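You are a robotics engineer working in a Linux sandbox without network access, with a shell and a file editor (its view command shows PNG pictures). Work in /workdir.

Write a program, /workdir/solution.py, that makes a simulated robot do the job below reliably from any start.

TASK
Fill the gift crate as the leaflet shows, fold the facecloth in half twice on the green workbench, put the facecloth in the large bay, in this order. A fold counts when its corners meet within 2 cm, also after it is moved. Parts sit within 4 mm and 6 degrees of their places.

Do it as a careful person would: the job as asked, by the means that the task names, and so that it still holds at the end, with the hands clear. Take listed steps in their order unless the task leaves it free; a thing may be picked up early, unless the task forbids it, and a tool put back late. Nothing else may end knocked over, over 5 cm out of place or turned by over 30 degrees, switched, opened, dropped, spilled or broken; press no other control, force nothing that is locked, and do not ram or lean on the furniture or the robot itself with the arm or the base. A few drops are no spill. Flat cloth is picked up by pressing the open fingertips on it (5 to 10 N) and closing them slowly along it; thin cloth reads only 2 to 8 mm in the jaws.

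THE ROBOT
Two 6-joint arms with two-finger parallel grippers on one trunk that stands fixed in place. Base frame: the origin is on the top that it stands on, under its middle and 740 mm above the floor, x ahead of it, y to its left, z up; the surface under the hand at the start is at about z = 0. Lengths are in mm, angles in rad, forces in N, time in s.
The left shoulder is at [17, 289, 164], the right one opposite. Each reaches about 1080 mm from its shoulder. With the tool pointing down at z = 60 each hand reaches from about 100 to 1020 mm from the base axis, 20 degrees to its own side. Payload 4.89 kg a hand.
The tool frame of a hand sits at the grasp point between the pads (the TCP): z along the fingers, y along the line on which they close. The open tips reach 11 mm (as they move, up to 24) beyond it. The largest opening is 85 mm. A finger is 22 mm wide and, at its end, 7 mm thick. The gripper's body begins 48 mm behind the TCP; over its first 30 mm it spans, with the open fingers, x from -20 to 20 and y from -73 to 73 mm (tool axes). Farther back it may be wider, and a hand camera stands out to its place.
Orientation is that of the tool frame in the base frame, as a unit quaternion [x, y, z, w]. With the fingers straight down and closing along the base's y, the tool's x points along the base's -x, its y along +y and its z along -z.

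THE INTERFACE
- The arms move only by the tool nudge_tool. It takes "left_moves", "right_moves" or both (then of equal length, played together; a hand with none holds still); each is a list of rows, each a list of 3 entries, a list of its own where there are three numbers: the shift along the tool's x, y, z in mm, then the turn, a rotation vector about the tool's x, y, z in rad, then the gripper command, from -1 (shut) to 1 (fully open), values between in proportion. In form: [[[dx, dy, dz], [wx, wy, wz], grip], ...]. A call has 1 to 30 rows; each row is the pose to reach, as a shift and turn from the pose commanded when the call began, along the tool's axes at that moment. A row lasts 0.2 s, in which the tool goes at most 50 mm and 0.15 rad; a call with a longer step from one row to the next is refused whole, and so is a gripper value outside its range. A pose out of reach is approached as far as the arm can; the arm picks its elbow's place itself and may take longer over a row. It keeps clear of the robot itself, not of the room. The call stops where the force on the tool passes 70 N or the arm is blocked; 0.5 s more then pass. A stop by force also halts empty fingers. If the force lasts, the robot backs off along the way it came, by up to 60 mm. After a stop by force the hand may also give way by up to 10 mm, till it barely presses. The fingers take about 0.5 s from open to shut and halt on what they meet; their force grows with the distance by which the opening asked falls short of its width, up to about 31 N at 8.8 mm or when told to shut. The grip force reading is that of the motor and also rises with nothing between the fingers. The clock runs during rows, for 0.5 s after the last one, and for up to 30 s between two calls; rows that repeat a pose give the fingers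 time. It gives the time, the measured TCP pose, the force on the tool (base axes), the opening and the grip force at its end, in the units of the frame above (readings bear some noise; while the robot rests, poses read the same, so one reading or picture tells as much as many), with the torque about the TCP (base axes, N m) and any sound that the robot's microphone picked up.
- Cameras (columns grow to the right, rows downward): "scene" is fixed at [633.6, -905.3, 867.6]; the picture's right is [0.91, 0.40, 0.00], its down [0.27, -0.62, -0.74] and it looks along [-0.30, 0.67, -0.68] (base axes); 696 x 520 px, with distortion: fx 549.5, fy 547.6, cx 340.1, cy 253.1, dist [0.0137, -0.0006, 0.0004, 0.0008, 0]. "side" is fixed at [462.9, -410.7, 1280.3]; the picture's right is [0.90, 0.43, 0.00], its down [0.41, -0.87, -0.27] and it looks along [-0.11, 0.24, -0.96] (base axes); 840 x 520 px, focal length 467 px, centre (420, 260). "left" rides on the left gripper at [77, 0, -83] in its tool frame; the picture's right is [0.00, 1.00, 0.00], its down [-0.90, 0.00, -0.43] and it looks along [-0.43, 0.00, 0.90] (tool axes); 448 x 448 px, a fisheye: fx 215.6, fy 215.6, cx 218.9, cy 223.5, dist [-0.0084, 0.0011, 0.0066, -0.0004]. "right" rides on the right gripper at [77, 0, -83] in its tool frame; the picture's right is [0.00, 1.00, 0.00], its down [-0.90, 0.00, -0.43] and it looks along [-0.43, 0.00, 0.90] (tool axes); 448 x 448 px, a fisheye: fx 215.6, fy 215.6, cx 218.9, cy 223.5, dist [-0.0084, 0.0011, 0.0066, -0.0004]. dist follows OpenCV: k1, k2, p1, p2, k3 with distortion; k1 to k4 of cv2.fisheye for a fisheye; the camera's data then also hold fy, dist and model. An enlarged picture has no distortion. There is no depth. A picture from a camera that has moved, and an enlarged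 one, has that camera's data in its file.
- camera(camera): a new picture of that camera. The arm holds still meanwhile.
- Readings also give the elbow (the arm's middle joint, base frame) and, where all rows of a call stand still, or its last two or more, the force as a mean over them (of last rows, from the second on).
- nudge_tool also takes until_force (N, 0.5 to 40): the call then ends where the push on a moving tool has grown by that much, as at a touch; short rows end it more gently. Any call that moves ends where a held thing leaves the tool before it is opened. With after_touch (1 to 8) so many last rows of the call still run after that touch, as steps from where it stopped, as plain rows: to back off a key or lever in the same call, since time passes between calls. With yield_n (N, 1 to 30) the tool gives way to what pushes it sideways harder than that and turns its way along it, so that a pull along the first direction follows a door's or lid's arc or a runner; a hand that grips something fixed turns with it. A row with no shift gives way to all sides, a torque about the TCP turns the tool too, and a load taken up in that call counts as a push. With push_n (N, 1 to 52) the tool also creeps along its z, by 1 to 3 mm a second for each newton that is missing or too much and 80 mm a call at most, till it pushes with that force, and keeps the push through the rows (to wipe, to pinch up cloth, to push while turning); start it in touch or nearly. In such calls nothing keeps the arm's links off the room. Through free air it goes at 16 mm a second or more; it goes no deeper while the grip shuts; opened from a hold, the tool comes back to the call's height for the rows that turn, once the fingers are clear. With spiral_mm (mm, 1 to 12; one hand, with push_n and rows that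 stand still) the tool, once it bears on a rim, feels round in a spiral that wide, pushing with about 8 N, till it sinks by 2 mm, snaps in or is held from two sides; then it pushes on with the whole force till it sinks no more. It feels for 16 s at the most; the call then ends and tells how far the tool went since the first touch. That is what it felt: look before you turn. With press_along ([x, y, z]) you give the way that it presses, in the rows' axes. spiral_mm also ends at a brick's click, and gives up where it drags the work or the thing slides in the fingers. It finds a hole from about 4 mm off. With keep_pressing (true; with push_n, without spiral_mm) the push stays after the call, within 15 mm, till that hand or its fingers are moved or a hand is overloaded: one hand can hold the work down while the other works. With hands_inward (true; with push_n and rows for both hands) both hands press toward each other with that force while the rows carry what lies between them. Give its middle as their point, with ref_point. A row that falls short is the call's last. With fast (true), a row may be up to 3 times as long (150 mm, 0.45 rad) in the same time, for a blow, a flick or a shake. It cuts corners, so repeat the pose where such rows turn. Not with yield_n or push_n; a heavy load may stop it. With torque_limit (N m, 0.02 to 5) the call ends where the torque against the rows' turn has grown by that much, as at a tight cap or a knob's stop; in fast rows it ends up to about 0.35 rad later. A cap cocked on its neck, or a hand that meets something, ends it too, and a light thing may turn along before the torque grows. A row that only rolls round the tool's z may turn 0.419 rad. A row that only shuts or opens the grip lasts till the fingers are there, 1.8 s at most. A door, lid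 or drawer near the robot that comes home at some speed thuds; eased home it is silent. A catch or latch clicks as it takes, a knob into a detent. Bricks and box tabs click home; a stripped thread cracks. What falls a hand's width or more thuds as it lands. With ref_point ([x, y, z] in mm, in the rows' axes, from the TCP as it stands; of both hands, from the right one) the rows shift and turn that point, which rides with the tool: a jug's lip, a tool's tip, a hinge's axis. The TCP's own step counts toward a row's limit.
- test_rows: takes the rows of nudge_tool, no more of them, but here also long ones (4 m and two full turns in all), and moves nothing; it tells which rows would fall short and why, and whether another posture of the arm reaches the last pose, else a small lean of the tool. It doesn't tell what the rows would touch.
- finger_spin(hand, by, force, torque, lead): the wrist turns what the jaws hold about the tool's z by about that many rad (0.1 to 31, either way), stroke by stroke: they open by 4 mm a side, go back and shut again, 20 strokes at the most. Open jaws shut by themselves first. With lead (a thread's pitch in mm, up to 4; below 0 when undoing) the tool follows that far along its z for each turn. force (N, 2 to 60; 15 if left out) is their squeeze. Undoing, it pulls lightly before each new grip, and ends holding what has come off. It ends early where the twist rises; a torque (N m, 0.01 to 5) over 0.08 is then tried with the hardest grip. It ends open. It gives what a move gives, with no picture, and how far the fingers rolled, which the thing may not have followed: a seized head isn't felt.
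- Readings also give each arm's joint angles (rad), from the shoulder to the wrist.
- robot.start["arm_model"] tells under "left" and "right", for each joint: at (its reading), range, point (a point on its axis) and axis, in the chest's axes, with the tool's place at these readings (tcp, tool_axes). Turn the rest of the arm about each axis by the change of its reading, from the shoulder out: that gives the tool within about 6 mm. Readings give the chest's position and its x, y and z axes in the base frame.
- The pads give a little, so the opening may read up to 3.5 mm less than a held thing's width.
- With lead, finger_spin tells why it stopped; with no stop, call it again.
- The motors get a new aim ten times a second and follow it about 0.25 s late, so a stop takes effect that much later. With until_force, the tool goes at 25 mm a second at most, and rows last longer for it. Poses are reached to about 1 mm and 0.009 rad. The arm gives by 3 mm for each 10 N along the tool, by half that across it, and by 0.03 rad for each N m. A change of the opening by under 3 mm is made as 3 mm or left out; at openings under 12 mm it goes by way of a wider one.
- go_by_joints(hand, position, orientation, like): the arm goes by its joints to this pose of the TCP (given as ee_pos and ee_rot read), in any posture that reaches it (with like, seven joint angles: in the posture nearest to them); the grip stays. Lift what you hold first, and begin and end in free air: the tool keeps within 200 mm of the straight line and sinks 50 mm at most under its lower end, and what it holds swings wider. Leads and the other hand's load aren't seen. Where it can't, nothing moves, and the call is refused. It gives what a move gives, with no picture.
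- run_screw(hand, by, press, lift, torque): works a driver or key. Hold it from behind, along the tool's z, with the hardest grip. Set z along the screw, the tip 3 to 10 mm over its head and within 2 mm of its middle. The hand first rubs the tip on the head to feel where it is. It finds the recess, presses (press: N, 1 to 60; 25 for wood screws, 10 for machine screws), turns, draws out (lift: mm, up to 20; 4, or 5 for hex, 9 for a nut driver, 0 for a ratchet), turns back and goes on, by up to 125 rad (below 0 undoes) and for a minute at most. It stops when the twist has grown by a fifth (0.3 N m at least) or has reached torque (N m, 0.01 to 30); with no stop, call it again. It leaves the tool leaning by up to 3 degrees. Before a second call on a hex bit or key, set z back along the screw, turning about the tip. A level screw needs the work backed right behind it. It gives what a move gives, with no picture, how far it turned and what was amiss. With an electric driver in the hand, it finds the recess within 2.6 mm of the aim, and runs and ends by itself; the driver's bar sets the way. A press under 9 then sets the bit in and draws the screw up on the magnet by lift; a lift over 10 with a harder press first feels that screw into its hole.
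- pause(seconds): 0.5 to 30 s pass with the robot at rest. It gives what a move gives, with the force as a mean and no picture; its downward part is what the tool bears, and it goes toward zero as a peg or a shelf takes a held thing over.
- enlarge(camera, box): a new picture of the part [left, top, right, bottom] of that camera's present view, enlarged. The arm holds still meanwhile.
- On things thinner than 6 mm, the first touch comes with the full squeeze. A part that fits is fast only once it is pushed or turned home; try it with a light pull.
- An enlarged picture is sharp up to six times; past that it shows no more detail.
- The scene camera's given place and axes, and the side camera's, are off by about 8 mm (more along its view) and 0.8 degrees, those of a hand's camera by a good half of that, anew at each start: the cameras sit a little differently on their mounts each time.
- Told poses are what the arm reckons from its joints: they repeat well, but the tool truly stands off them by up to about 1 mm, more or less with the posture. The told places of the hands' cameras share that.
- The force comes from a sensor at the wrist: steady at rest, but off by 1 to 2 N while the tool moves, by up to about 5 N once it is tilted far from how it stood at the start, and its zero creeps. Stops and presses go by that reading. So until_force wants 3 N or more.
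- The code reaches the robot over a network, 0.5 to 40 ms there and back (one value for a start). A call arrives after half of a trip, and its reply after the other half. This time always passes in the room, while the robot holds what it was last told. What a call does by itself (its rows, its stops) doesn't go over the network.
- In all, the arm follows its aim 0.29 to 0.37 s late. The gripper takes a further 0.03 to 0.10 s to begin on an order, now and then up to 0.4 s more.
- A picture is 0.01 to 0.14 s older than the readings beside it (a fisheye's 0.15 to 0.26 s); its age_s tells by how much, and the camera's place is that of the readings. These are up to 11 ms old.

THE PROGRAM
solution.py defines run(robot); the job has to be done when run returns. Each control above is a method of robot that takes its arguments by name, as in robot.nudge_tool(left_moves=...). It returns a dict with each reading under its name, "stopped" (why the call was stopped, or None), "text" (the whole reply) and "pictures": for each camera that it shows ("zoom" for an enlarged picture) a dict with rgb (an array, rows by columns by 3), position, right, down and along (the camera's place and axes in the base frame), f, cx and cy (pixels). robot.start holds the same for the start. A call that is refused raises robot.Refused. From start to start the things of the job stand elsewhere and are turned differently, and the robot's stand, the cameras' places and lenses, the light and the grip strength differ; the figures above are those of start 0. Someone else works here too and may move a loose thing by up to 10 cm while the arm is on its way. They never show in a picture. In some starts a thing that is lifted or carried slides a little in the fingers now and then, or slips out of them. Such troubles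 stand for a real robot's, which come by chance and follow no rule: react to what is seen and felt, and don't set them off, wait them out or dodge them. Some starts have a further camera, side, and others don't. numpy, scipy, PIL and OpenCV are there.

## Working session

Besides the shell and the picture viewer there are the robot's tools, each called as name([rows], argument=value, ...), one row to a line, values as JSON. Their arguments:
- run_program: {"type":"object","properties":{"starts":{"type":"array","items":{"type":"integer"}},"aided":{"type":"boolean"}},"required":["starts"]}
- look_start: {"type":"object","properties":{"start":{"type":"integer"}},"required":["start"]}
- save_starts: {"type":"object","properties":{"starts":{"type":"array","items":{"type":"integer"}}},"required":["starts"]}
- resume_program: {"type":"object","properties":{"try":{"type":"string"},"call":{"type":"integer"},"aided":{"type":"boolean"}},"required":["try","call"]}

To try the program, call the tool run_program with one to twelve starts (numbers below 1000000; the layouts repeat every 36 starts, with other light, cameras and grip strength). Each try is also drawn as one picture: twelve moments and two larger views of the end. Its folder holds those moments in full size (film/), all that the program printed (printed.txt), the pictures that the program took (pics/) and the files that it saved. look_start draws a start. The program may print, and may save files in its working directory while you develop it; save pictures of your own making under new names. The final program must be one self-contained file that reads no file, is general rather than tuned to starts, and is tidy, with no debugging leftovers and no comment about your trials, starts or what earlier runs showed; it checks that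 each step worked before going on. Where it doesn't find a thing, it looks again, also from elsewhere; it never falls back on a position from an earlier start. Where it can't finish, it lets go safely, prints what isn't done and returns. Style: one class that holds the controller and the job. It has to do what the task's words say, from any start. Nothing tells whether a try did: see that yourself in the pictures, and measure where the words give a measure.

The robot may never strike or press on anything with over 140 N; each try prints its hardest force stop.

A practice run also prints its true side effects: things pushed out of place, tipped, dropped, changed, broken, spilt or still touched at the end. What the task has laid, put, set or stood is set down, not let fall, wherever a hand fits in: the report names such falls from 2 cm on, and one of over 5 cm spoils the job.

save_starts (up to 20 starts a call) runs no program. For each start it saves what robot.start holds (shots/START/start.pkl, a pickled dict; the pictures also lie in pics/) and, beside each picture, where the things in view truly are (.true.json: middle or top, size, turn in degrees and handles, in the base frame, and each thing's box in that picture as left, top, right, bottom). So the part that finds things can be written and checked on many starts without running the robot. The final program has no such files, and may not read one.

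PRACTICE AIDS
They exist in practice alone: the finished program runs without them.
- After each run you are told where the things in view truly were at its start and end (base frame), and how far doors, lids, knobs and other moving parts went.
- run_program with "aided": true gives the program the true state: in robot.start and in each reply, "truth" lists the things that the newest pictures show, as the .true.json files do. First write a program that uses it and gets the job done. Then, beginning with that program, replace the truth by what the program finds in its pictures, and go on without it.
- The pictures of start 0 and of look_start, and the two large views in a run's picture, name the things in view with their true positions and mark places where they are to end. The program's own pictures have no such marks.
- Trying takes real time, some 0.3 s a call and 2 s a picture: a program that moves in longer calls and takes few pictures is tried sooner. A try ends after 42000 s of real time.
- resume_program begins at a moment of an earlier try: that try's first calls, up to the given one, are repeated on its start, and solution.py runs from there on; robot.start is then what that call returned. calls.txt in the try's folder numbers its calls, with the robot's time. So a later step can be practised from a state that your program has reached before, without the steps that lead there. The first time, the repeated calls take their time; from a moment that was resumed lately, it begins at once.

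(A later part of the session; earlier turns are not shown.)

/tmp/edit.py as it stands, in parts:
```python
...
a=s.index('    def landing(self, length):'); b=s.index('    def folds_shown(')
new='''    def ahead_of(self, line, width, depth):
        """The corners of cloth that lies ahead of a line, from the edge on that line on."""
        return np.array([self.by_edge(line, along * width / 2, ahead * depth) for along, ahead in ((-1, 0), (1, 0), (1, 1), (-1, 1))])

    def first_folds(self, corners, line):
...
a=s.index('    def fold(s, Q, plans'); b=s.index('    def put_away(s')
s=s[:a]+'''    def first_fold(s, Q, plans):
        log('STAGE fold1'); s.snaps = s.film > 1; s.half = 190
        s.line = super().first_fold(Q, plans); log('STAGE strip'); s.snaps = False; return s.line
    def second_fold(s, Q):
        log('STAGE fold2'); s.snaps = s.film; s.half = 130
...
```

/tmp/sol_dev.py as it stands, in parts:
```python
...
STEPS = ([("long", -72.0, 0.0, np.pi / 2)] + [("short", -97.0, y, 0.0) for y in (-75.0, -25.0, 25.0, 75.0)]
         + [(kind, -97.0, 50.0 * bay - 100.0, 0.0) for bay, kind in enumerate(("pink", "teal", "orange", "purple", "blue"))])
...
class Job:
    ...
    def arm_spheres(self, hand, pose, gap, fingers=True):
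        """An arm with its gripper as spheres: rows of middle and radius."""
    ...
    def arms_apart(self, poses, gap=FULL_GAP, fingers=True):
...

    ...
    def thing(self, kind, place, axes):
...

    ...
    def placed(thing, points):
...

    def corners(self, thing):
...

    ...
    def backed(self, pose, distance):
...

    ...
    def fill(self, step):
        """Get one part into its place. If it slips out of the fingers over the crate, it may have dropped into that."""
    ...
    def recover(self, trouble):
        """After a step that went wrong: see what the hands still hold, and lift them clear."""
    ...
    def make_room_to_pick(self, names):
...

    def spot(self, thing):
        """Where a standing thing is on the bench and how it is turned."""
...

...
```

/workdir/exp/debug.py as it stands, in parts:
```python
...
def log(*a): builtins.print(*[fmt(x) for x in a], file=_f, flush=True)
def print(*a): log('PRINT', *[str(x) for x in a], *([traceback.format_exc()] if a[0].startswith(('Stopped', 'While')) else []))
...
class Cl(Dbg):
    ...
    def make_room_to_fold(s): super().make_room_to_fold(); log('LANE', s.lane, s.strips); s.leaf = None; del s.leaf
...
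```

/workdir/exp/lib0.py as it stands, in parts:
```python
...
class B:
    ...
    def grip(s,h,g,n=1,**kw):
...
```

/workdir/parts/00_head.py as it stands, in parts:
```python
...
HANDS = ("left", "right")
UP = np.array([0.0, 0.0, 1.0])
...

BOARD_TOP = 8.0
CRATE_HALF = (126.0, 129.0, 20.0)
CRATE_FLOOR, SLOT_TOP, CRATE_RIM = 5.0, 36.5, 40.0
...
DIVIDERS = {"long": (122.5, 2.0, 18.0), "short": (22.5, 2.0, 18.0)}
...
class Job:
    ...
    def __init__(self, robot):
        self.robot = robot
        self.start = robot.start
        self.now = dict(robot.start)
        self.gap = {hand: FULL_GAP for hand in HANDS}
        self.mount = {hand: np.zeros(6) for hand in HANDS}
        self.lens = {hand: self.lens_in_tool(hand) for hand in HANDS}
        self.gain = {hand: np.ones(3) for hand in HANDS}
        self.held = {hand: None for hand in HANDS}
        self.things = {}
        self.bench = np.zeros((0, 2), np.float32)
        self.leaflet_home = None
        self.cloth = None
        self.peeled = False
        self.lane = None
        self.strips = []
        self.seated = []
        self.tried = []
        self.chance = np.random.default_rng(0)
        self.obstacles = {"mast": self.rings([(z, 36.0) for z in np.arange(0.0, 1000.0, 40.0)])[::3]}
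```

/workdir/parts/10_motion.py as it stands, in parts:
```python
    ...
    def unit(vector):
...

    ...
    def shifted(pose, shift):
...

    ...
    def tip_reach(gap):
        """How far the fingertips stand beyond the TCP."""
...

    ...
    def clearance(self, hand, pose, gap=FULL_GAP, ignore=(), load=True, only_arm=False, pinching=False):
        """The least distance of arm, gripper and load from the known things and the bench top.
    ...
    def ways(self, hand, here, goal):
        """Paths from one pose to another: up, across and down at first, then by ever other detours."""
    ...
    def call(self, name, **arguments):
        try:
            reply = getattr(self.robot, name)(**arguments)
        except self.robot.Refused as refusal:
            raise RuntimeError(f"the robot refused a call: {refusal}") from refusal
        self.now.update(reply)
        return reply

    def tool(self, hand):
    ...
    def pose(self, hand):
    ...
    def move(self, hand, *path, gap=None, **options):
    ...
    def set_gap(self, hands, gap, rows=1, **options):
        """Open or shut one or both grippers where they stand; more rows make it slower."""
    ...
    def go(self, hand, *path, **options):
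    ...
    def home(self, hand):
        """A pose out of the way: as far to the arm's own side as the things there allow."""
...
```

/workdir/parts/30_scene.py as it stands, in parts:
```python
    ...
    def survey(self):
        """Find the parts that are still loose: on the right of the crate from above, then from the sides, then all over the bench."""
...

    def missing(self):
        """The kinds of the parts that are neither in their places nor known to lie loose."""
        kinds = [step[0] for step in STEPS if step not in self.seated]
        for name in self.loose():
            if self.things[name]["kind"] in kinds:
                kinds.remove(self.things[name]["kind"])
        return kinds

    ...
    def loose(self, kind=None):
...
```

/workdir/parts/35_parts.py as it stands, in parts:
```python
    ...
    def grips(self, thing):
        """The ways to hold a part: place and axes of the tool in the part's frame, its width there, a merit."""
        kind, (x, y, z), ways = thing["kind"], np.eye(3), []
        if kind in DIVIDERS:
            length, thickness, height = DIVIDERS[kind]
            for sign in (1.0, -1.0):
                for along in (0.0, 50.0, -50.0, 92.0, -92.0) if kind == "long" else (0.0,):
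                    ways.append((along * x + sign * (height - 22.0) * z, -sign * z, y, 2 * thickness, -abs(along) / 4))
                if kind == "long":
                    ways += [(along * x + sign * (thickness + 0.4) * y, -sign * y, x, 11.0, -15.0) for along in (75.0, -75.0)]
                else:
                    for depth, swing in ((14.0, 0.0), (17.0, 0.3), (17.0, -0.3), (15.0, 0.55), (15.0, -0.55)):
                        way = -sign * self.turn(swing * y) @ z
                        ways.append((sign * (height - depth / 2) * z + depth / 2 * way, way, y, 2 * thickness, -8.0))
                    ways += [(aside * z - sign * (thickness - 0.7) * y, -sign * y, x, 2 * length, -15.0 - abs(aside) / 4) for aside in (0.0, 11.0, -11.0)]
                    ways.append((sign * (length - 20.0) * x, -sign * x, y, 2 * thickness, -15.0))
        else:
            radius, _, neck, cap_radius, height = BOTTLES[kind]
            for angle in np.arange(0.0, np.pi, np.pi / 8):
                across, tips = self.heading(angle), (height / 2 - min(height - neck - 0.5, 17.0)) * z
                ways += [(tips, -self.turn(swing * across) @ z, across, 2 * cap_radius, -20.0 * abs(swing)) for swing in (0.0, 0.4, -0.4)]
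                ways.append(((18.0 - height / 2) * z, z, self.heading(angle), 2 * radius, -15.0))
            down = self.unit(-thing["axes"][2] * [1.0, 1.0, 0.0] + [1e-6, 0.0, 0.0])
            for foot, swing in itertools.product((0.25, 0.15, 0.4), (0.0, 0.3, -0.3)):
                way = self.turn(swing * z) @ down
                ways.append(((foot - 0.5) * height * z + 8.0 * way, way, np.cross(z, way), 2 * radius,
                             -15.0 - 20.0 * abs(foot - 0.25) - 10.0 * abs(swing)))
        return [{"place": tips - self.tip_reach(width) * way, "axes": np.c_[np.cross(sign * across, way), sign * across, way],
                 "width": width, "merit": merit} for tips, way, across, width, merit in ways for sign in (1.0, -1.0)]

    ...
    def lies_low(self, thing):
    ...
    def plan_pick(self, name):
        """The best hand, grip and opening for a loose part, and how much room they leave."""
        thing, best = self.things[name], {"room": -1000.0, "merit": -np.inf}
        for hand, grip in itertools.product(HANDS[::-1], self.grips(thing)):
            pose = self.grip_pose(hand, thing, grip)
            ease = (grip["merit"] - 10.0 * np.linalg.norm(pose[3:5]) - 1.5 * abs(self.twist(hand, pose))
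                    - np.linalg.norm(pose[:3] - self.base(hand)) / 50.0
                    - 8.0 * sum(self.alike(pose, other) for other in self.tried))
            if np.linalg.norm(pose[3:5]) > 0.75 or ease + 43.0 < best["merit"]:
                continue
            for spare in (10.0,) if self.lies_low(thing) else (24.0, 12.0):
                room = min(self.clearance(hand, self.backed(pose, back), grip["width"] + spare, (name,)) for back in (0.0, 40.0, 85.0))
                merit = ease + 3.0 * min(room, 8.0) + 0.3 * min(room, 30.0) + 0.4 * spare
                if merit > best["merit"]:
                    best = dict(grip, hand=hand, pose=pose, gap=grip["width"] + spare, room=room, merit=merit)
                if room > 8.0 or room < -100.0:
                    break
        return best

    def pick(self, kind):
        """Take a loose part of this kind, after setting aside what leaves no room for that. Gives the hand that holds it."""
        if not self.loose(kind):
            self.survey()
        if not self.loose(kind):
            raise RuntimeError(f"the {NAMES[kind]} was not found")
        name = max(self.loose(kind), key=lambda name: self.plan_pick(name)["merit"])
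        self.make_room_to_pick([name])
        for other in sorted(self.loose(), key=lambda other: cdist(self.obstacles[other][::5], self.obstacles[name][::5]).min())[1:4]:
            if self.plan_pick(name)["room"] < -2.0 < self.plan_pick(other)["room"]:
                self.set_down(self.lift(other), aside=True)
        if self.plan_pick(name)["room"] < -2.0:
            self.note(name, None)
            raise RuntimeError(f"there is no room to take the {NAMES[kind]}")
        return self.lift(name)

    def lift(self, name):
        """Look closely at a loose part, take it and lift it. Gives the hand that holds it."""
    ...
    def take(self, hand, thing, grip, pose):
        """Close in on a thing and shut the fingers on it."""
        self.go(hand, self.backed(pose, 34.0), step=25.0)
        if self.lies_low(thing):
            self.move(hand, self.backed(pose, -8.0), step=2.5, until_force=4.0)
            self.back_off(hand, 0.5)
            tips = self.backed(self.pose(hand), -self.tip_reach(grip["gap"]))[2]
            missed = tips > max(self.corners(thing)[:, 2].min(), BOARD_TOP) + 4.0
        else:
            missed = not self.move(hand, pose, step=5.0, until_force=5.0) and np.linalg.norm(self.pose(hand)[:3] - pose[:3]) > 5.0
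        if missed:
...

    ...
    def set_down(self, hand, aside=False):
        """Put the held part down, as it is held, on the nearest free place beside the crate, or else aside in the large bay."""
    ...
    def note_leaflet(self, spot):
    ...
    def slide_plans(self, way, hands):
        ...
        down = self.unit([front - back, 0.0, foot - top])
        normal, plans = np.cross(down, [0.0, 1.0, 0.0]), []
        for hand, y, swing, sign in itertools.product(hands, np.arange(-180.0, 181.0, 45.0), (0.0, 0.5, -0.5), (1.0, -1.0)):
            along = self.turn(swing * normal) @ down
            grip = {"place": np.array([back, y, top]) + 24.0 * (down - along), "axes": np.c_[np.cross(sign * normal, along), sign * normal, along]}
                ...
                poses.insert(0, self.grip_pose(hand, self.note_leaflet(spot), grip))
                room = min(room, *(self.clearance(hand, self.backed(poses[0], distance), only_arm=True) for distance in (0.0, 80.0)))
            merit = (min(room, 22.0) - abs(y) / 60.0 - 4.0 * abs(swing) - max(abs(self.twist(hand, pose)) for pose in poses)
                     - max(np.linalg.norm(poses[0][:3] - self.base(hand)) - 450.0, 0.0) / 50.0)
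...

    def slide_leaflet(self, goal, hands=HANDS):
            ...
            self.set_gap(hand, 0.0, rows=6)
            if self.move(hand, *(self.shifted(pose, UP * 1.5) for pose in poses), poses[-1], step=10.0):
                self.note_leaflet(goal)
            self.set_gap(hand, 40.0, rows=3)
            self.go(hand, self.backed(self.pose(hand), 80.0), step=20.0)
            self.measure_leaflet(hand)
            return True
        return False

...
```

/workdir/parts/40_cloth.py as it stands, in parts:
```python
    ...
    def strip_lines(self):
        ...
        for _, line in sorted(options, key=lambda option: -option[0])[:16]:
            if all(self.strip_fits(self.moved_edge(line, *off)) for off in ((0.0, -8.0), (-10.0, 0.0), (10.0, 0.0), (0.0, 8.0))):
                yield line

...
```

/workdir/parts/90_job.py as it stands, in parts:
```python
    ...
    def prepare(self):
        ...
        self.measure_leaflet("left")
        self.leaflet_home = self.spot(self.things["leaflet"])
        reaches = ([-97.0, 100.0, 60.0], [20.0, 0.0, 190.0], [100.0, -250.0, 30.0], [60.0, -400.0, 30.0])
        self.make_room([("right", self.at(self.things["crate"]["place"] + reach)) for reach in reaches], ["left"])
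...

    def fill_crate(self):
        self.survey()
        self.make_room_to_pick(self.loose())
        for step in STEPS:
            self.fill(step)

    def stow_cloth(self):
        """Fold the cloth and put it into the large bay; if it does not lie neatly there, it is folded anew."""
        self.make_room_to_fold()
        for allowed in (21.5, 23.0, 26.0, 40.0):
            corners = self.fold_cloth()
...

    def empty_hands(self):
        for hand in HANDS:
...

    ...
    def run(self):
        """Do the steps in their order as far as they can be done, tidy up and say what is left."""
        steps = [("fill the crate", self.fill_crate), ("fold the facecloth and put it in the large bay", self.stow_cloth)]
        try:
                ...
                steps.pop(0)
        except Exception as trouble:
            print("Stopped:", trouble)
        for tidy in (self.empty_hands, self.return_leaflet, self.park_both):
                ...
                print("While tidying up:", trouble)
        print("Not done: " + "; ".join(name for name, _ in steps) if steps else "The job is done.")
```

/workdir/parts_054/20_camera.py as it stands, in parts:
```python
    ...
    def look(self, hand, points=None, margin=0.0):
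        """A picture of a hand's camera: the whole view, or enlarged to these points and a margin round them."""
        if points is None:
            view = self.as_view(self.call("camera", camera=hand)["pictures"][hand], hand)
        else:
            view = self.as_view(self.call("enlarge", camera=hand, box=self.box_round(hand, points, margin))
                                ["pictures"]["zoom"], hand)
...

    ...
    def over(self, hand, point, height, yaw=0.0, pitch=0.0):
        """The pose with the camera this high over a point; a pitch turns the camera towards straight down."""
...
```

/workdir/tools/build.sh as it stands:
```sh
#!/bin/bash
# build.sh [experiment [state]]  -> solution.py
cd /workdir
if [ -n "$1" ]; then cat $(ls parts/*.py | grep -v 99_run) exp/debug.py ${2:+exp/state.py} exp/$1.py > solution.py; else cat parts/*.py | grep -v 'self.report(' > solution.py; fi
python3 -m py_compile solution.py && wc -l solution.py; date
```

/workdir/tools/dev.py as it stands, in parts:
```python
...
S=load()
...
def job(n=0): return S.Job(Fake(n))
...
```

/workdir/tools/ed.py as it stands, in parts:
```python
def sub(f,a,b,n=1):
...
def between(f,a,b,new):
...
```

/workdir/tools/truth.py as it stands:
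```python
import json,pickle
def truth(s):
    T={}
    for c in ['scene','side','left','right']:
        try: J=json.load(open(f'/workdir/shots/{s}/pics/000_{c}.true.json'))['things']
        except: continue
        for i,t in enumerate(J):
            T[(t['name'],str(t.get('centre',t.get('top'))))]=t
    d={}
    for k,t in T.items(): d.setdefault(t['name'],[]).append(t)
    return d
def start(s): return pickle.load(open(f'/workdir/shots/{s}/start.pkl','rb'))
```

View /workdir/view/a.png

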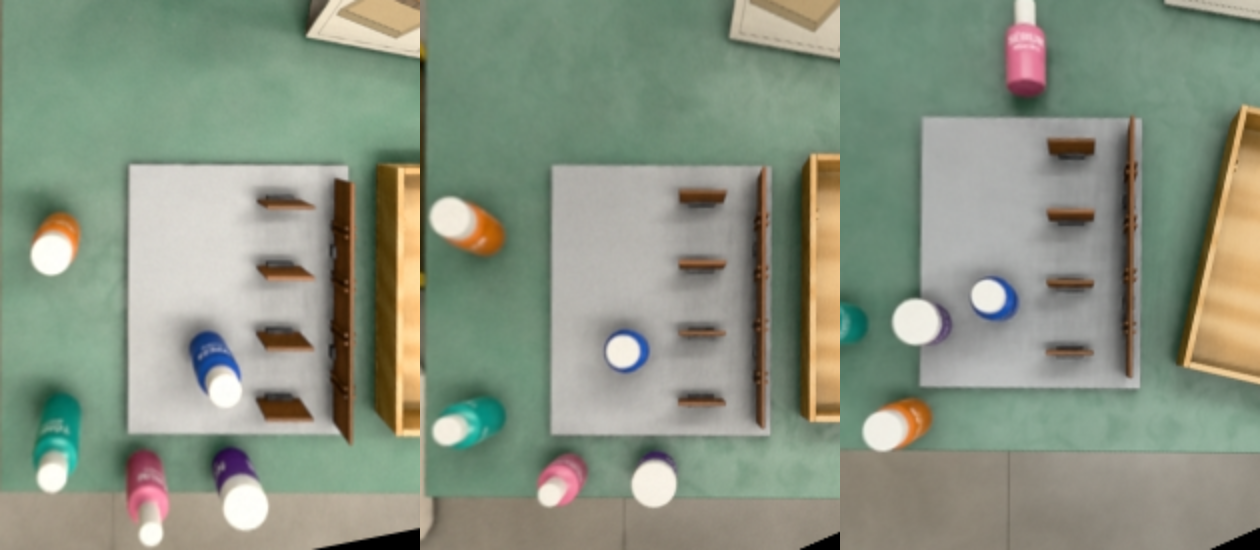

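```bash
cd /workdir/tools; cp -r ../parts ../parts_055; python3 - <<'E'
from dev import *
j=job(0)
for l,r,g in (([192.0, -135.8, 265.5, 0.01, -0.49, -1.57],[489.6, -375.8, 421.8, -0.0, 0.0, 0.01],0),([192.0, -135.8, 265.5, 0.01, -0.49, -1.57],[489.6, -375.8, 421.8, -0.0, 0.0, 0.01],40),([193.6, -244.5, 262.7, -0.52, -0.45, -1.7],[485.7, -462.9, 420.5, -0.0, 0.0, -0.0],0)):
    l=np.array(l);r=np.array(r)
    A,B=j.arm_spheres('left',l,g),j.arm_spheres('right',r,85)
    D=S.cdist(A[:,:3],B[:,:3])-A[:,3:]-B[:,3]; i,k=np.unravel_index(D.argmin(),D.shape)
    print(D.min(),A[i],B[k],j.arms_apart({'left':j.backed(l,80),'right':r},40))
E
grep -B6 -A6 "SHORT 413" ../runs/055_start16/log.txt | cut -c1-200; cat ed.py
```

```text
16.899239079936052 [  80.8  -147.66  480.34   43.  ] [  36.87 -273.81  471.04   74.  ] 6.775151194154375
16.899239079936052 [  80.8  -147.66  480.34   43.  ] [  36.87 -273.81  471.04   74.  ] 6.775151194154375
-15.127459935838985 [ 146.1  -218.09  291.93   26.  ] [  97.31 -285.55  275.44   74.  ] 1.721851500480284
> slide_leaflet call 408 t 531.1 [238.0, -174.31, 0.0]
  = False
 note v152 leaflet leaflet@[238.0, -244.3, 0.0] z[0.0, 0.0, 1.0] yaw0.0 sup0.65 TRUE [218.0, 15.0, 133.0] yaw 84.0 tilt 0
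 note v152 leaflet leaflet@[219.2, 16.5, 0.0] z[0.0, 0.0, 1.0] yaw-7.3 sup0.65 TRUE [218.0, 15.0, 133.0] yaw 84.0 tilt 0
> slide_leaflet call 408 t 531.1 [238.0, -244.31, 0.0]
   shut [166.3, -55.6, 262.4, -0.58, -0.39, -1.82] 3.1 [0.6, 1.1, 0.1]
SHORT 413 left hand out of reach, approached as far as the arm can: row 24 (row 24: the arm would meet the other arm; short by 11.0 mm and 0.0 rad) [193.6, -244.5, 262.7, -0.52, -0.45, -1.7] [485.7, -
  > measure_leaflet call 415 t 582.5 left
    > back_out call 415 t 582.5 left
     note v154 leaflet leaflet@[236.7, -165.7, 0.0] z[0.0, 0.0, 1.0] yaw-0.3 sup0.76
  = True
LANE [400.0, 176.86, 0.0] [[420.0, 236.86, -0.4], [400.0, 171.86, 0.0], [420.0, 201.86, -0.2], [400.0, 201.86, -0.2]]
CLOTH see v156 call 425 t 624.0 [[524,279,3],[619,303,3],[660,452,3],[509,289,3]] 0.28 70.0
def sub(f,a,b,n=1):
    p='/workdir/parts/'+f; s=open(p).read(); assert s.count(a)>=1,(f,a[:60]); assert n!=1 or s.count(a)==1,(f,a[:60],s.count(a)); open(p,'w').write(s.replace(a,b))
def between(f,a,b,new):
    p='/workdir/parts/'+f; s=open(p).read(); i=s.index(a); k=s.index(b,i); open(p,'w').write(s[:i]+new+s[k:])
```

```bash
cd /workdir/tools; python3 - <<'E'
from ed import *
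# settle before pictures
sub('20_camera.py','''        """A picture of a hand's camera: the whole view, or enlarged to these points and a margin round them."""
''','''        """A picture of a hand's camera: the whole view, or enlarged to these points and a margin round them."""
        if not self.at_rest:
            # A picture is older than the readings, so the arms have to stand still for a moment before it.
            self.call("pause", seconds=0.5)
''')
sub('10_motion.py','''        self.now.update(reply)
''','''        self.now.update(reply)
        self.at_rest = name in ("pause", "camera", "enlarge")
''')
sub('00_head.py','''        self.now = dict(robot.start)
''','''        self.now = dict(robot.start)
        self.at_rest = True
''')
# board
sub('00_head.py','''BOARD_TOP = 8.0
''','''BOARD_TOP, RIB_TOP = 8.0, 16.0
# The board and its ribs that hold the dividers upright, from the middle of the row of short ones: middle and half size.
BOARD = (0.0, -41.0, 135.0, 110.0)
RIBS = [(x, 0.0, 7.0, 14.0) for x in (-99.0, -33.0, 33.0, 99.0)] + [(x, 57.0, 6.0, 7.0) for x in (-49.0, 49.0)]
''')
sub('30_scene.py','''    def missing(self):''','''    def note_board(self):
        """Remember the edge and the ribs of the board while the short dividers still stand in it."""
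        def top(x, y, half_x, half_y, z):
            spans = (np.linspace(-half, half, 2 + int(half / 2.5)) for half in (half_x, half_y))
            return np.array(list(itertools.product(*spans, [z]))) + [x, y, 0.0]

        places = [self.things[name]["place"] for name in self.loose("short") if not self.lies_low(self.things[name])]
        if len(places) == 4:
            board = top(*BOARD, BOARD_TOP - 3.0)
            edge = board[(np.abs(board[:, :2] - BOARD[:2]) - BOARD[2:]).max(axis=1) > -12.0]
            self.obstacles["board"] = np.concatenate([edge] + [top(*rib, RIB_TOP) for rib in RIBS]) + np.mean(places, axis=0) * [1.0, 1.0, 0.0]

    def missing(self):''')
# grips
sub('35_parts.py','''                    ways += [(aside * z - sign * (thickness - 0.7) * y, -sign * y, x, 2 * length, -15.0 - abs(aside) / 4) for aside in (0.0, 11.0, -11.0)]
                    ways.append((sign * (length - 20.0) * x, -sign * x, y, 2 * thickness, -15.0))
''','''                    ways.append((sign * (length - 20.0) * x, -sign * x, y, 2 * thickness, -15.0))
            down, lowest = -thing["axes"][2], self.corners(thing)[:, 2].min()
            for across, beside, half, merit in ((x, z, length, -15.0), (z, x, height, -32.0)) if kind == "short" else ():
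                way = self.unit(down - across * (down @ across) + 1e-6 * y)
                for aside in (0.0, 11.0, -11.0, 18.0, -18.0):
                    depth = np.clip(self.placed(thing, aside * beside)[2] - lowest - 0.7, 0.0, 8.0)
                    ways.append((aside * beside + depth * way, way, across, 2 * half, merit - abs(aside) / 4))
''')
sub('35_parts.py','''        thing, best = self.things[name], {"room": -1000.0, "merit": -np.inf}
''','''        thing, best = self.things[name], {"room": -1000.0, "merit": -np.inf}
        ignore = (name, "board") if thing["kind"] in DIVIDERS and abs(thing["axes"][2, 2]) > 0.95 else (name,)
''')
sub('35_parts.py','''(10.0,) if self.lies_low(thing) else (24.0, 12.0):
                room = min(self.clearance(hand, self.backed(pose, back), grip["width"] + spare, (name,)) for''','''(10.0, 6.0) if self.lies_low(thing) else (24.0, 12.0):
                room = min(self.clearance(hand, self.backed(pose, back), grip["width"] + spare, ignore) for''')
sub('35_parts.py','''        return self.lift(name)

    def lift''','''        hand = self.lift(name)
        if kind == "short" and abs(self.held[hand]["axes"][1, 2]) > 0.7:
            # Held by its top and bottom edges it can be neither seated nor handed over.
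            self.set_down(hand, aside=True)
            hand = self.lift(self.loose(kind)[-1])
        return hand

    def lift''')
sub('35_parts.py','''            tips = self.backed(self.pose(hand), -self.tip_reach(grip["gap"]))[2]
            missed = tips > max(self.corners(thing)[:, 2].min(), BOARD_TOP) + 4.0
''','''            missed = self.pose(hand)[2] > pose[2] + 9.0
''')
# leaflet
sub('35_parts.py','''        normal, plans = np.cross(down, [0.0, 1.0, 0.0]), []
''','''        normal, plans = np.cross(down, [0.0, 1.0, 0.0]), []
        parked = {hand: self.home(hand) for hand in HANDS}
''')
sub('35_parts.py','''                room = min(room, *(self.clearance(hand, self.backed(poses[0], distance), only_arm=True) for distance in (0.0, 80.0)))
''','''                for pose in (poses[0], self.backed(poses[0], 80.0)):
                    room = min(room, self.clearance(hand, pose, only_arm=True), self.arms_apart({**parked, hand: pose}, 40.0) - 22.0)
''')
sub('35_parts.py','''            if self.move(hand, *(self.shifted(pose, UP * 1.5) for pose in poses), poses[-1], step=10.0):
                self.note_leaflet(goal)
            self.set_gap(hand, 40.0, rows=3)
            self.go(hand, self.backed(self.pose(hand), 80.0), step=20.0)
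''','''            self.move(hand, *(self.shifted(pose, UP * 1.5) for pose in poses), poses[-1], step=10.0)
            self.note_leaflet(goal + np.r_[(self.pose(hand) - poses[-1])[:2], 0.0])
            self.set_gap(hand, 40.0, rows=3)
            if not self.move(hand, self.backed(self.pose(hand), 80.0), step=20.0):
                self.move(hand, self.shifted(self.pose(hand), UP * 60.0 + 30.0 * self.unit((poses[0] - poses[-1])[:3])), step=20.0)
''')
E
cat ../parts/99_run.py; cat t_s.py | head -50; cat t_c.py | head -40
```

```text
def run(robot):
    Job(robot).run()
from fake import *
import itertools
for s in map(int, sys.argv[1:]):
    j = cloth_scene(s); j.robot = Fake(j); j.now = dict(j.robot.st); L = j.things['leaflet']; o = ['%2d' % s]; t0 = time.time(); j.report = lambda *a: None
    j.measure_leaflet = lambda h: o.append('slid by ' + h)
    try:
        for h in S.HANDS: p = j.home(h); j.robot.st[h + '_ee_pos'] = list(p[:3]); j.robot.st[h + '_ee_rot'] = [0, 1, 0, 0]
        j.now = dict(j.robot.st)
        j.leaflet_home = j.spot(L); j.make_room_to_fold(); o += [(j.things['leaflet']['place'] - L['place'])[:2].round(), 'lane', j.lane.round(1), round(j.bench_free(j.lane, 300)), [round(j.bench_free(x, 150)) for x in j.strips], 'sp', [int(bool(j.plan_lead([j.lane_station(j.lane, 252, 0, 282)] + j.spread_path(252, k)))) for k in (0, 60)]]
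        j.see_ends = lambda h, e, *a: e
        if len(sys.argv) < 9 or True:
            j.park('right'); lower = j.first_fold(j.free_hem(outl(j.ahead_of(j.lane, 296, 250)+ 0))) if j.free_hem(outl(j.ahead_of(j.lane, 296, 296))) is None else j.first_fold(j.free_hem(outl(j.ahead_of(j.lane, 296, 296)))); o.append('f1')
            j.park('right'); e = j.edge(lower); Q = j.ahead_of(e, 300, 143)
            o.append('unfold %d' % any(j.spread_plans([j.as_tips(*lower)], True)))
            S.TWO_LAYERS = 99; o.append(j.second_fold(Q)); S.TWO_LAYERS = 0; o.append(j.second_fold(Q)); j.park('right'); C = np.roll(j.ahead_of(j.moved_edge(e, -77), 146, 143), -1, 0)
            o.append('reopen %s' % any(j.tug_plans(j.into_lane(outl(C), -j.heading(e[2]) - j.heading(e[2] + 1.57)))))
            cr = j.things['crate']; bay = outl(j.ahead_of(np.r_[j.placed(cr, [27, -75, 0])[:2], j.bearing(cr['axes'][:, 0])], 146, 146)); o.append('out of bay %s' % any(j.tug_plans(j.into_lane(bay, j.heading(-1.57)))))
            j.put_away(C); o.append('away')
            j.return_leaflet(); o.append('back')
    except RuntimeError as e: o.append('FAIL %s' % e)
    print(*o, '%.0fs' % (time.time() - t0), flush=True)
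# offline crate-phase dry run: leaflet slide, calibration poses, pick rooms, seat ways, watcher, hand-over
from fake import *
for s in map(int, sys.argv[1:]):
    j = scene(s); o = ['%2d' % s]; t0 = time.time()
    if 'leaflet' not in j.things: j.note('leaflet', j.thing('leaflet', j.things['crate']['place'] + [-325, -55, 0], j.turn([0, 0, -0.12])))
    j.note_leaflet(j.spot(j.things['leaflet']) - [6, 0, 0]); loose = {n: j.things[n] for n in j.loose()}
    for n in loose: j.note(n, None)
    j.robot = Fake(j); j.now = dict(j.robot.st); L = j.things['leaflet']; j.leaflet_home = j.spot(L)
    j.measure_leaflet = lambda h: o.append('slid %s %s' % (h[0], (j.spot(j.things['leaflet']) - j.leaflet_home)[:2].round()))
    j.look = lambda *a: None; pk = j.park; np_ = [0]
    def park(h): np_[0] += not j.parked(h); pk(h)
    j.park = park
    try:
        if s % 36 == 6: p = j.home('right'); j.robot.st['right_ee_pos'] = list(p[:3]); j.now = dict(j.robot.st)
        j.travel('left', j.over('left', (490, 60), 540., 0., .3))
        reaches = ([-97.0, 100.0, 60.0], [20.0, 0.0, 190.0], [100.0, -250.0, 30.0], [60.0, -400.0, 30.0])
        j.make_room([("right", j.at(j.things["crate"]["place"] + r)) for r in reaches], ["left"]); j.park('left')
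        n = 0; side = -1
        for x, y, z, yaw in ((-30.0, 150.0, 470.0, 0.2), (70.0, -110.0, 430.0, -1.4), (20.0, 0.0, 270.0, -2.9), (10.0, 30.0, 260.0, -1.5), (0.0, 0.0, 265.0, 0.1), (10.0, 40.0, 330.0, 1.2)):
            n += len(j.look_from('right', [j.things["crate"]["place"] + [x + out, side * y, z + rise] for rise in (0.0, 50.0) for out in (0.0, 50.0)], j.rim(), 25., [side * yaw, side * yaw * .8]))
        o.append('cal %d' % n)
        for k, t in loose.items(): j.note(k, t)
        j.make_room_to_pick(j.loose())
        for step in S.STEPS:
            kind = step[0]
            if not j.loose(kind): o.append('%s?' % kind); j.seated.append(step); j.note('crate', j.things['crate']); continue
            plans = {n: j.plan_pick(n) for n in j.loose(kind)}; n = max(plans, key=lambda n: plans[n]['merit']); p = plans[n]; h = p['hand']; T = j.things[n]
            if p['room'] < 4: o.append('%s room %.0f' % (kind, p['room']))
            j.travel(h, j.backed(p['pose'], 85.), gap=p['gap']); j.note(n, None)
            j.held[h] = dict(j.thing(kind, -p['axes'].T @ p['place'], p['axes'].T), width=p['width']); j.gap[h] = p['width']; j.move(h, j.shifted(p['pose'], S.UP * 110))
            if j.plan_seating(h, step) is None:
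                q = j.plan_hand_over(h); k = j.other(h); j.park(k); j.travel(h, q['giving']); tp = j.grip_pose(k, j.carried(h), q); j.travel(k, j.backed(tp, 110.), gap=q['gap']); j.move(k, tp)
                o.append('ho %s z%.0f' % (kind, tp[2])); j.held[k] = dict(j.thing(kind, -q['axes'].T @ q['place'], q['axes'].T), width=q['width']); j.held[h] = None; j.gap[k] = q['width']
                j.move(h, j.backed(j.pose(h), 90.)); j.park(h); h = k
            way = j.plan_seating(h, step)
            if way is None: o.append('NOSEAT ' + kind)
            else: j.travel(h, j.seating_pose(h, step, way, 100.)); j.post_watcher(h, step, way)
            if kind == 'short' and np.linalg.norm(p['pose'][3:5]) > .3: o.append('swung')
            j.held[h] = None; j.seated.append(step); j.note('crate', j.things['crate'])
    except (RuntimeError, KeyError) as e: o.append('FAIL %s %s %s' % (e, [(f.name, f.line[-70:]) for f in traceback.extract_tb(e.__traceback__)[:-1]], [j.pose(h).round(1) for h in S.HANDS]))
```

```bash
cd /workdir/tools; python3 - <<'E'
from ed import *
sub('30_scene.py','''        if len(places) == 4:
''','''        if len(places) == 4 and np.ptp(places, axis=0)[1] < 12.0:
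''')
sub('90_job.py','''        self.leaflet_home = self.spot(self.things["leaflet"])
''','''        if self.leaflet_home is None:
            self.leaflet_home = self.spot(self.things["leaflet"])
''')
sub('90_job.py','''        self.survey()
        self.make_room_to_pick(self.loose())
        for step in STEPS:
            self.fill(step)
''','''        self.survey()
        self.note_board()
        self.make_room_to_pick(self.loose())
        for step in STEPS[len(self.seated):]:
            self.fill(step)
''')
sub('90_job.py','''        self.make_room_to_fold()
        for allowed''','''        self.insist(self.make_room_to_fold)
        for allowed''')
sub('90_job.py','''    def empty_hands(self):''','''    def insist(self, step):
        """Do a step; if it goes wrong, it is begun anew, twice at the most."""
        for _ in range(2):
            try:
                return step()
            except RuntimeError as trouble:
                self.recover(trouble)
        return step()

    def empty_hands(self):''')
between('90_job.py','''        steps = [("fill the crate"''','''        except Exception as trouble:
            print("Stopped''','''        left = ["fill the crate", "fold the facecloth and put it in the large bay"]
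        try:
            self.insist(self.prepare)
            self.insist(self.fill_crate)
            left.pop(0)
            self.stow_cloth()
            left.pop(0)
''')
sub('90_job.py','''                tidy()
''','''                self.insist(tidy)
''')
sub('90_job.py','''"; ".join(name for name, _ in steps) if steps else''','''"; ".join(left) if left else''')
E
cat ../parts/90_job.py | tail -32; sed -n '/^def traced/,/^class Cl/p' ../exp/debug.py | cut -c1-260; (python3 t_s.py $(seq 0 17) > /tmp/ts_a.txt 2>&1 &) ; (python3 t_s.py $(seq 18 35) > /tmp/ts_b.txt 2>&1 &)
```

```text
            except RuntimeError as trouble:
                self.recover(trouble)
        return step()

    def empty_hands(self):
        for hand in HANDS:
            if self.held[hand]:
                self.set_down(hand)
        if self.lane is not None:
            self.let_cloth_go()

    def park_both(self):
        for hand in HANDS:
            self.park(hand)

    def run(self):
        """Do the steps in their order as far as they can be done, tidy up and say what is left."""
        left = ["fill the crate", "fold the facecloth and put it in the large bay"]
        try:
            self.insist(self.prepare)
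            self.insist(self.fill_crate)
            left.pop(0)
            self.stow_cloth()
            left.pop(0)
        except Exception as trouble:
            print("Stopped:", trouble)
        for tidy in (self.empty_hands, self.return_leaflet, self.park_both):
            try:
                self.insist(tidy)
            except Exception as trouble:
                print("While tidying up:", trouble)
        print("Not done: " + "; ".join(left) if left else "The job is done.")
def traced(name):
    f = getattr(Job, name)
    def g(s, *a, **k):
        log('  ' * s.depth + '>', name, 'call', s.calls, 't', s.now['time_s'], *a, *([s.pose(a[0]), s.now[a[0] + '_torque']] if name in ('lower', 'rub') else [])); s.depth += 1; s.stack.append(name)
        if s.depth == 1: s.save()
        try:
            r = f(s, *a, **k)
            if r is not None: log('  ' * s.depth + '=', r)
            return r
        finally: s.depth -= 1; s.stack.pop()
    setattr(Dbg, name, g)
for _n in 'overview calibrate measure_leaflet survey add_parts back_out set_down make_room slide_leaflet fill pick lift take hand_over seat lower rub withdraw in_place find_crate_again'.split():
    if hasattr(Job, _n): traced(_n)

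class Cl(Dbg):
```

```bash
cd /workdir; cat > exp/d9.py <<'E'

class Ex(Cl):
    drop = False
    def seat(s, hand, step, way):
        s.drop = step not in s.dropped and s.rng.random() < {'short': 1.0, 'long': 0.6}.get(step[0], 0.5); s.dropped.add(step)
        super().seat(hand, step, way)
    def call(s, name, **a):
        h = next((h for h in HANDS if s.held[h] and h + '_moves' in a), None)
        if s.drop and name == 'nudge_tool' and h:
            s.drop = False; rows = a[h + '_moves']; k = int(s.rng.integers(0, len(rows))); rows = [list(r) for r in rows[:k + 2]]
            for r in rows[k:]: r[2] = 2 * (s.held[h]['width'] + 25) / 85 - 1
            super().call(name, **{h + '_moves': rows}); log('DROP', s.held[h]['kind'], s.pose(h)[:3], 'rel', (s.pose(h)[:3] - s.things['crate']['place']) @ s.things['crate']['axes'])
            r = super().call(name, **{h + '_moves': [[[0, 0, 0], [0, 0, 0], -1]]})
            s.now['stopped'] = 'scripted'; return dict(r, stopped='scripted')
        return super().call(name, **a)
    def fill(s, step):
        t = s.now['time_s']
        try: super().fill(step); log('FILLED', step[0], s.now['time_s'] - t)
        except RuntimeError:
            log('FAILED', step[0], s.now['time_s'] - t); s.fails += 1; s.empty_hands()
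            if step[0] == 'long' or s.fails > 1: raise TimeoutError('give up')
    def stow_cloth(s): pass
    def return_leaflet(s): pass
def run(robot):
    s = Ex(robot); s.dropped = set(); s.fails = 0; s.rng = np.random.default_rng(int(abs(robot.start['left_ee_pos'][0]) * 10))
    try: s.run()
    except Exception: log(traceback.format_exc())
    log('END', s.calls, s.now['time_s'])
E
sleep 420; cat /tmp/ts_a.txt /tmp/ts_b.txt | cut -c1-230
```

```text
 0 [0. 0.] lane [420.  175.   -0.2] 56 [50, 50, 49, 38] sp [1, 1] f1 unfold 1 False True reopen True out of bay True away back 45s
 1 slid by left [   2. -110.] lane [420. 201.   0.] 60 [50, 57, 43, 52] sp [1, 1] f1 unfold 1 False True reopen True out of bay True away slid by left back 81s
 2 slid by left [  49. -110.] lane [400. 184.   0.] 63 [54, 57, 49, 58] sp [1, 1] f1 unfold 1 False True reopen True out of bay True away slid by left back 82s
 3 [0. 0.] lane [400.  176.   -0.6] 51 [50, 48, 53, 48] sp [1, 1] f1 unfold 1 False True reopen True out of bay True away back 43s
 4 slid by right [   3. -110.] lane [440. 238.   0.] 49 [53, 49, 38, 51] sp [1, 1] f1 unfold 0 False True reopen True out of bay True away slid by right back 85s
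 5 slid by right [  14. -110.] lane [420. 211.   0.] 61 [50, 46, 49, 55] sp [1, 1] f1 unfold 1 False True reopen True out of bay True away slid by right back 78s
18 [0. 0.] lane [460.  237.   -0.2] 54 [48, 51, 50, 52] sp [1, 1] f1 unfold 1 False True reopen True out of bay True away back 52s
19 [0. 0.] lane [460.  233.   -0.2] 61 [51, 51, 49, 50] sp [1, 1] f1 unfold 1 False True reopen True out of bay True away back 47s
20 [0. 0.] lane [420.  169.   -0.2] 55 [48, 49, 51, 49] sp [1, 1] f1 unfold 1 False True reopen True out of bay True away back 43s
21 [0. 0.] lane [420.  167.   -0.2] 55 [47, 51, 48, 40] sp [1, 1] f1 unfold 1 False True reopen True out of bay True away back 42s
22 [0. 0.] lane [420.  195.   -0.4] 53 [49, 49, 49, 53] sp [1, 1] f1 unfold 1 False True reopen True out of bay True away back 44s
23 slid by right [  53. -110.] lane [440. 230.   0.] 61 [49, 46, 47, 52] sp [1, 1] f1 unfold 0 False True reopen True out of bay True away slid by right back 95s
24 [0. 0.] lane [440.  215.   -0.2] 56 [53, 53, 52, 49] sp [1, 1] f1 unfold 1 False True reopen True out of bay True away back 47s
25 [0. 0.] lane [400. 171.   0.] 62 [48, 49, 49, 50] sp [1, 1] f1 unfold 1 False True reopen True out of bay True away back 48s
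```

```bash
sleep 570; cat /tmp/ts_a.txt /tmp/ts_b.txt | wc -l
```

```text
36
```

```bash
while pgrep -f t_s.py >/dev/null; do sleep 10; done; cat /tmp/ts_a.txt /tmp/ts_b.txt | sed 's/f1 unfold/u/; s/False True reopen True out of bay True away/ok/' | awk '$1>5 && ($1<18 || $1>25)' | cut -c1-170
```

```text
 6 [0. 0.] lane [420.  126.   -0.2] 60 [52, 52, 54, 51] sp [1, 1] u 1 ok back 48s
 7 slid by right [  17. -110.] lane [420. 200.   0.] 59 [45, 52, 60, 52] sp [1, 1] u 1 ok slid by right back 80s
 8 [0. 0.] lane [420.  219.   -0.4] 53 [54, 49, 40] sp [1, 1] FAIL the lower hem does not come to lie as it should 59s
 9 [0. 0.] lane [400. 227.   0.] 62 [51, 43, 48, 50] sp [1, 1] u 0 ok back 50s
10 slid by left [  11. -110.] lane [440. 191.   0.] 63 [53, 45, 60, 52] sp [1, 1] u 1 ok slid by left back 83s
11 [0. 0.] lane [380.  142.   -0.2] 60 [51, 51, 51, 56] sp [1, 1] u 1 ok back 42s
12 [0. 0.] lane [400. 198.   0.] 61 [48, 49, 50, 49] sp [1, 1] u 1 ok back 41s
13 [0. 0.] lane [460.  227.   -0.2] 57 [53, 49, 41, 49] sp [1, 1] u 1 ok back 47s
14 [0. 0.] lane [400.  184.   -0.2] 56 [49, 50, 50, 38] sp [1, 1] u 1 ok back 42s
15 [0. 0.] lane [420. 236.   0.] 61 [52, 51, 50, 49] sp [1, 1] u 1 ok back 49s
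16 [0. 0.] lane [440.  198.   -0.2] 54 [48, 53, 42, 48] sp [1, 1] u 1 ok back 45s
17 [0. 0.] lane [460.   78.   -0.2] 56 [56, 50, 50, 57] sp [1, 1] u 1 ok back 52s
26 [0. 0.] lane [400.  185.   -0.6] 50 [52, 51, 52, 50] sp [1, 1] u 1 ok back 47s
27 [0. 0.] lane [460.  223.   -0.2] 60 [53, 40, 56, 40] sp [1, 1] u 0 ok back 51s
28 [0. 0.] lane [440.  245.   -0.4] 50 [49, 50, 49, 49] sp [1, 1] u 1 ok back 46s
29 [0. 0.] lane [420.  132.   -0.2] 57 [50, 57, 51, 52] sp [1, 1] u 1 ok back 51s
30 [0. 0.] lane [420.  115.   -0.2] 56 [49, 49, 52, 49] sp [1, 1] u 1 ok back 41s
31 slid by right [  21. -110.] lane [440. 221.   0.] 65 [56, 53, 45, 52] sp [1, 1] u 1 ok slid by right back 83s
32 [0. 0.] lane [440.  248.   -0.4] 39 [50, 48, 50, 47] sp [1, 1] u 1 ok back 41s
33 [0. 0.] lane [420. 160.   0.] 65 [53, 52, 50, 50] sp [1, 1] u 1 ok back 47s
34 [0. 0.] lane [460.  204.   -0.2] 57 [50, 51, 50, 49] sp [1, 1] u 1 ok back 49s
35 [0. 0.] lane [420. 226.   0.] 63 [49, 53, 48, 41] sp [1, 1] u 1 ok back 47s
```

```bash
cd /workdir/tools; python3 - <<'E'
from ed import *
sub('40_cloth.py','''for off in ((0.0, -8.0), (-10.0, 0.0), (10.0, 0.0), (0.0, 8.0))):''','''for off in ((0.0, -8.0), (-10.0, 0.0), (10.0, 0.0), (0.0, 8.0), (0.0, 0.0))):''')
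E
(python3 t_s.py 8 32 | cut -c1-200) & python3 t_c.py 0 9 12 33 36 | cut -c1-250; wait; cd ..; tools/build.sh d9; python3 -c "import ast;ast.parse(open('solution.py').read())"
```

```text
 0 | slid l [  0. 120.] | cal 6 | ho purple z200 | parks 5 | 7s
 9 | slid l [ 0. 60.] | cal 5 | long room -1 | ho long z200 | parks 4 | 8s
12 | slid l [ 0. 80.] | cal 6 | parks 2 | 6s
33 | slid l [25. 20.] | cal 5 | parks 2 | 6s
36 | slid l [  0. 120.] | cal 6 | ho purple z200 | parks 5 | 7s
 8 slid by right [  26. -110.] lane [400. 169.   0.] 62 [57, 56, 49, 57] sp [1, 1] f1 unfold 1 False True reopen True out of bay True away slid by right back 126s
32 [0. 0.] lane [440.  248.   -0.4] 39 [50, 48, 50, 47] sp [1, 1] f1 unfold 1 False True reopen True out of bay True away back 42s
2522 solution.py
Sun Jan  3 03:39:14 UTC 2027
```

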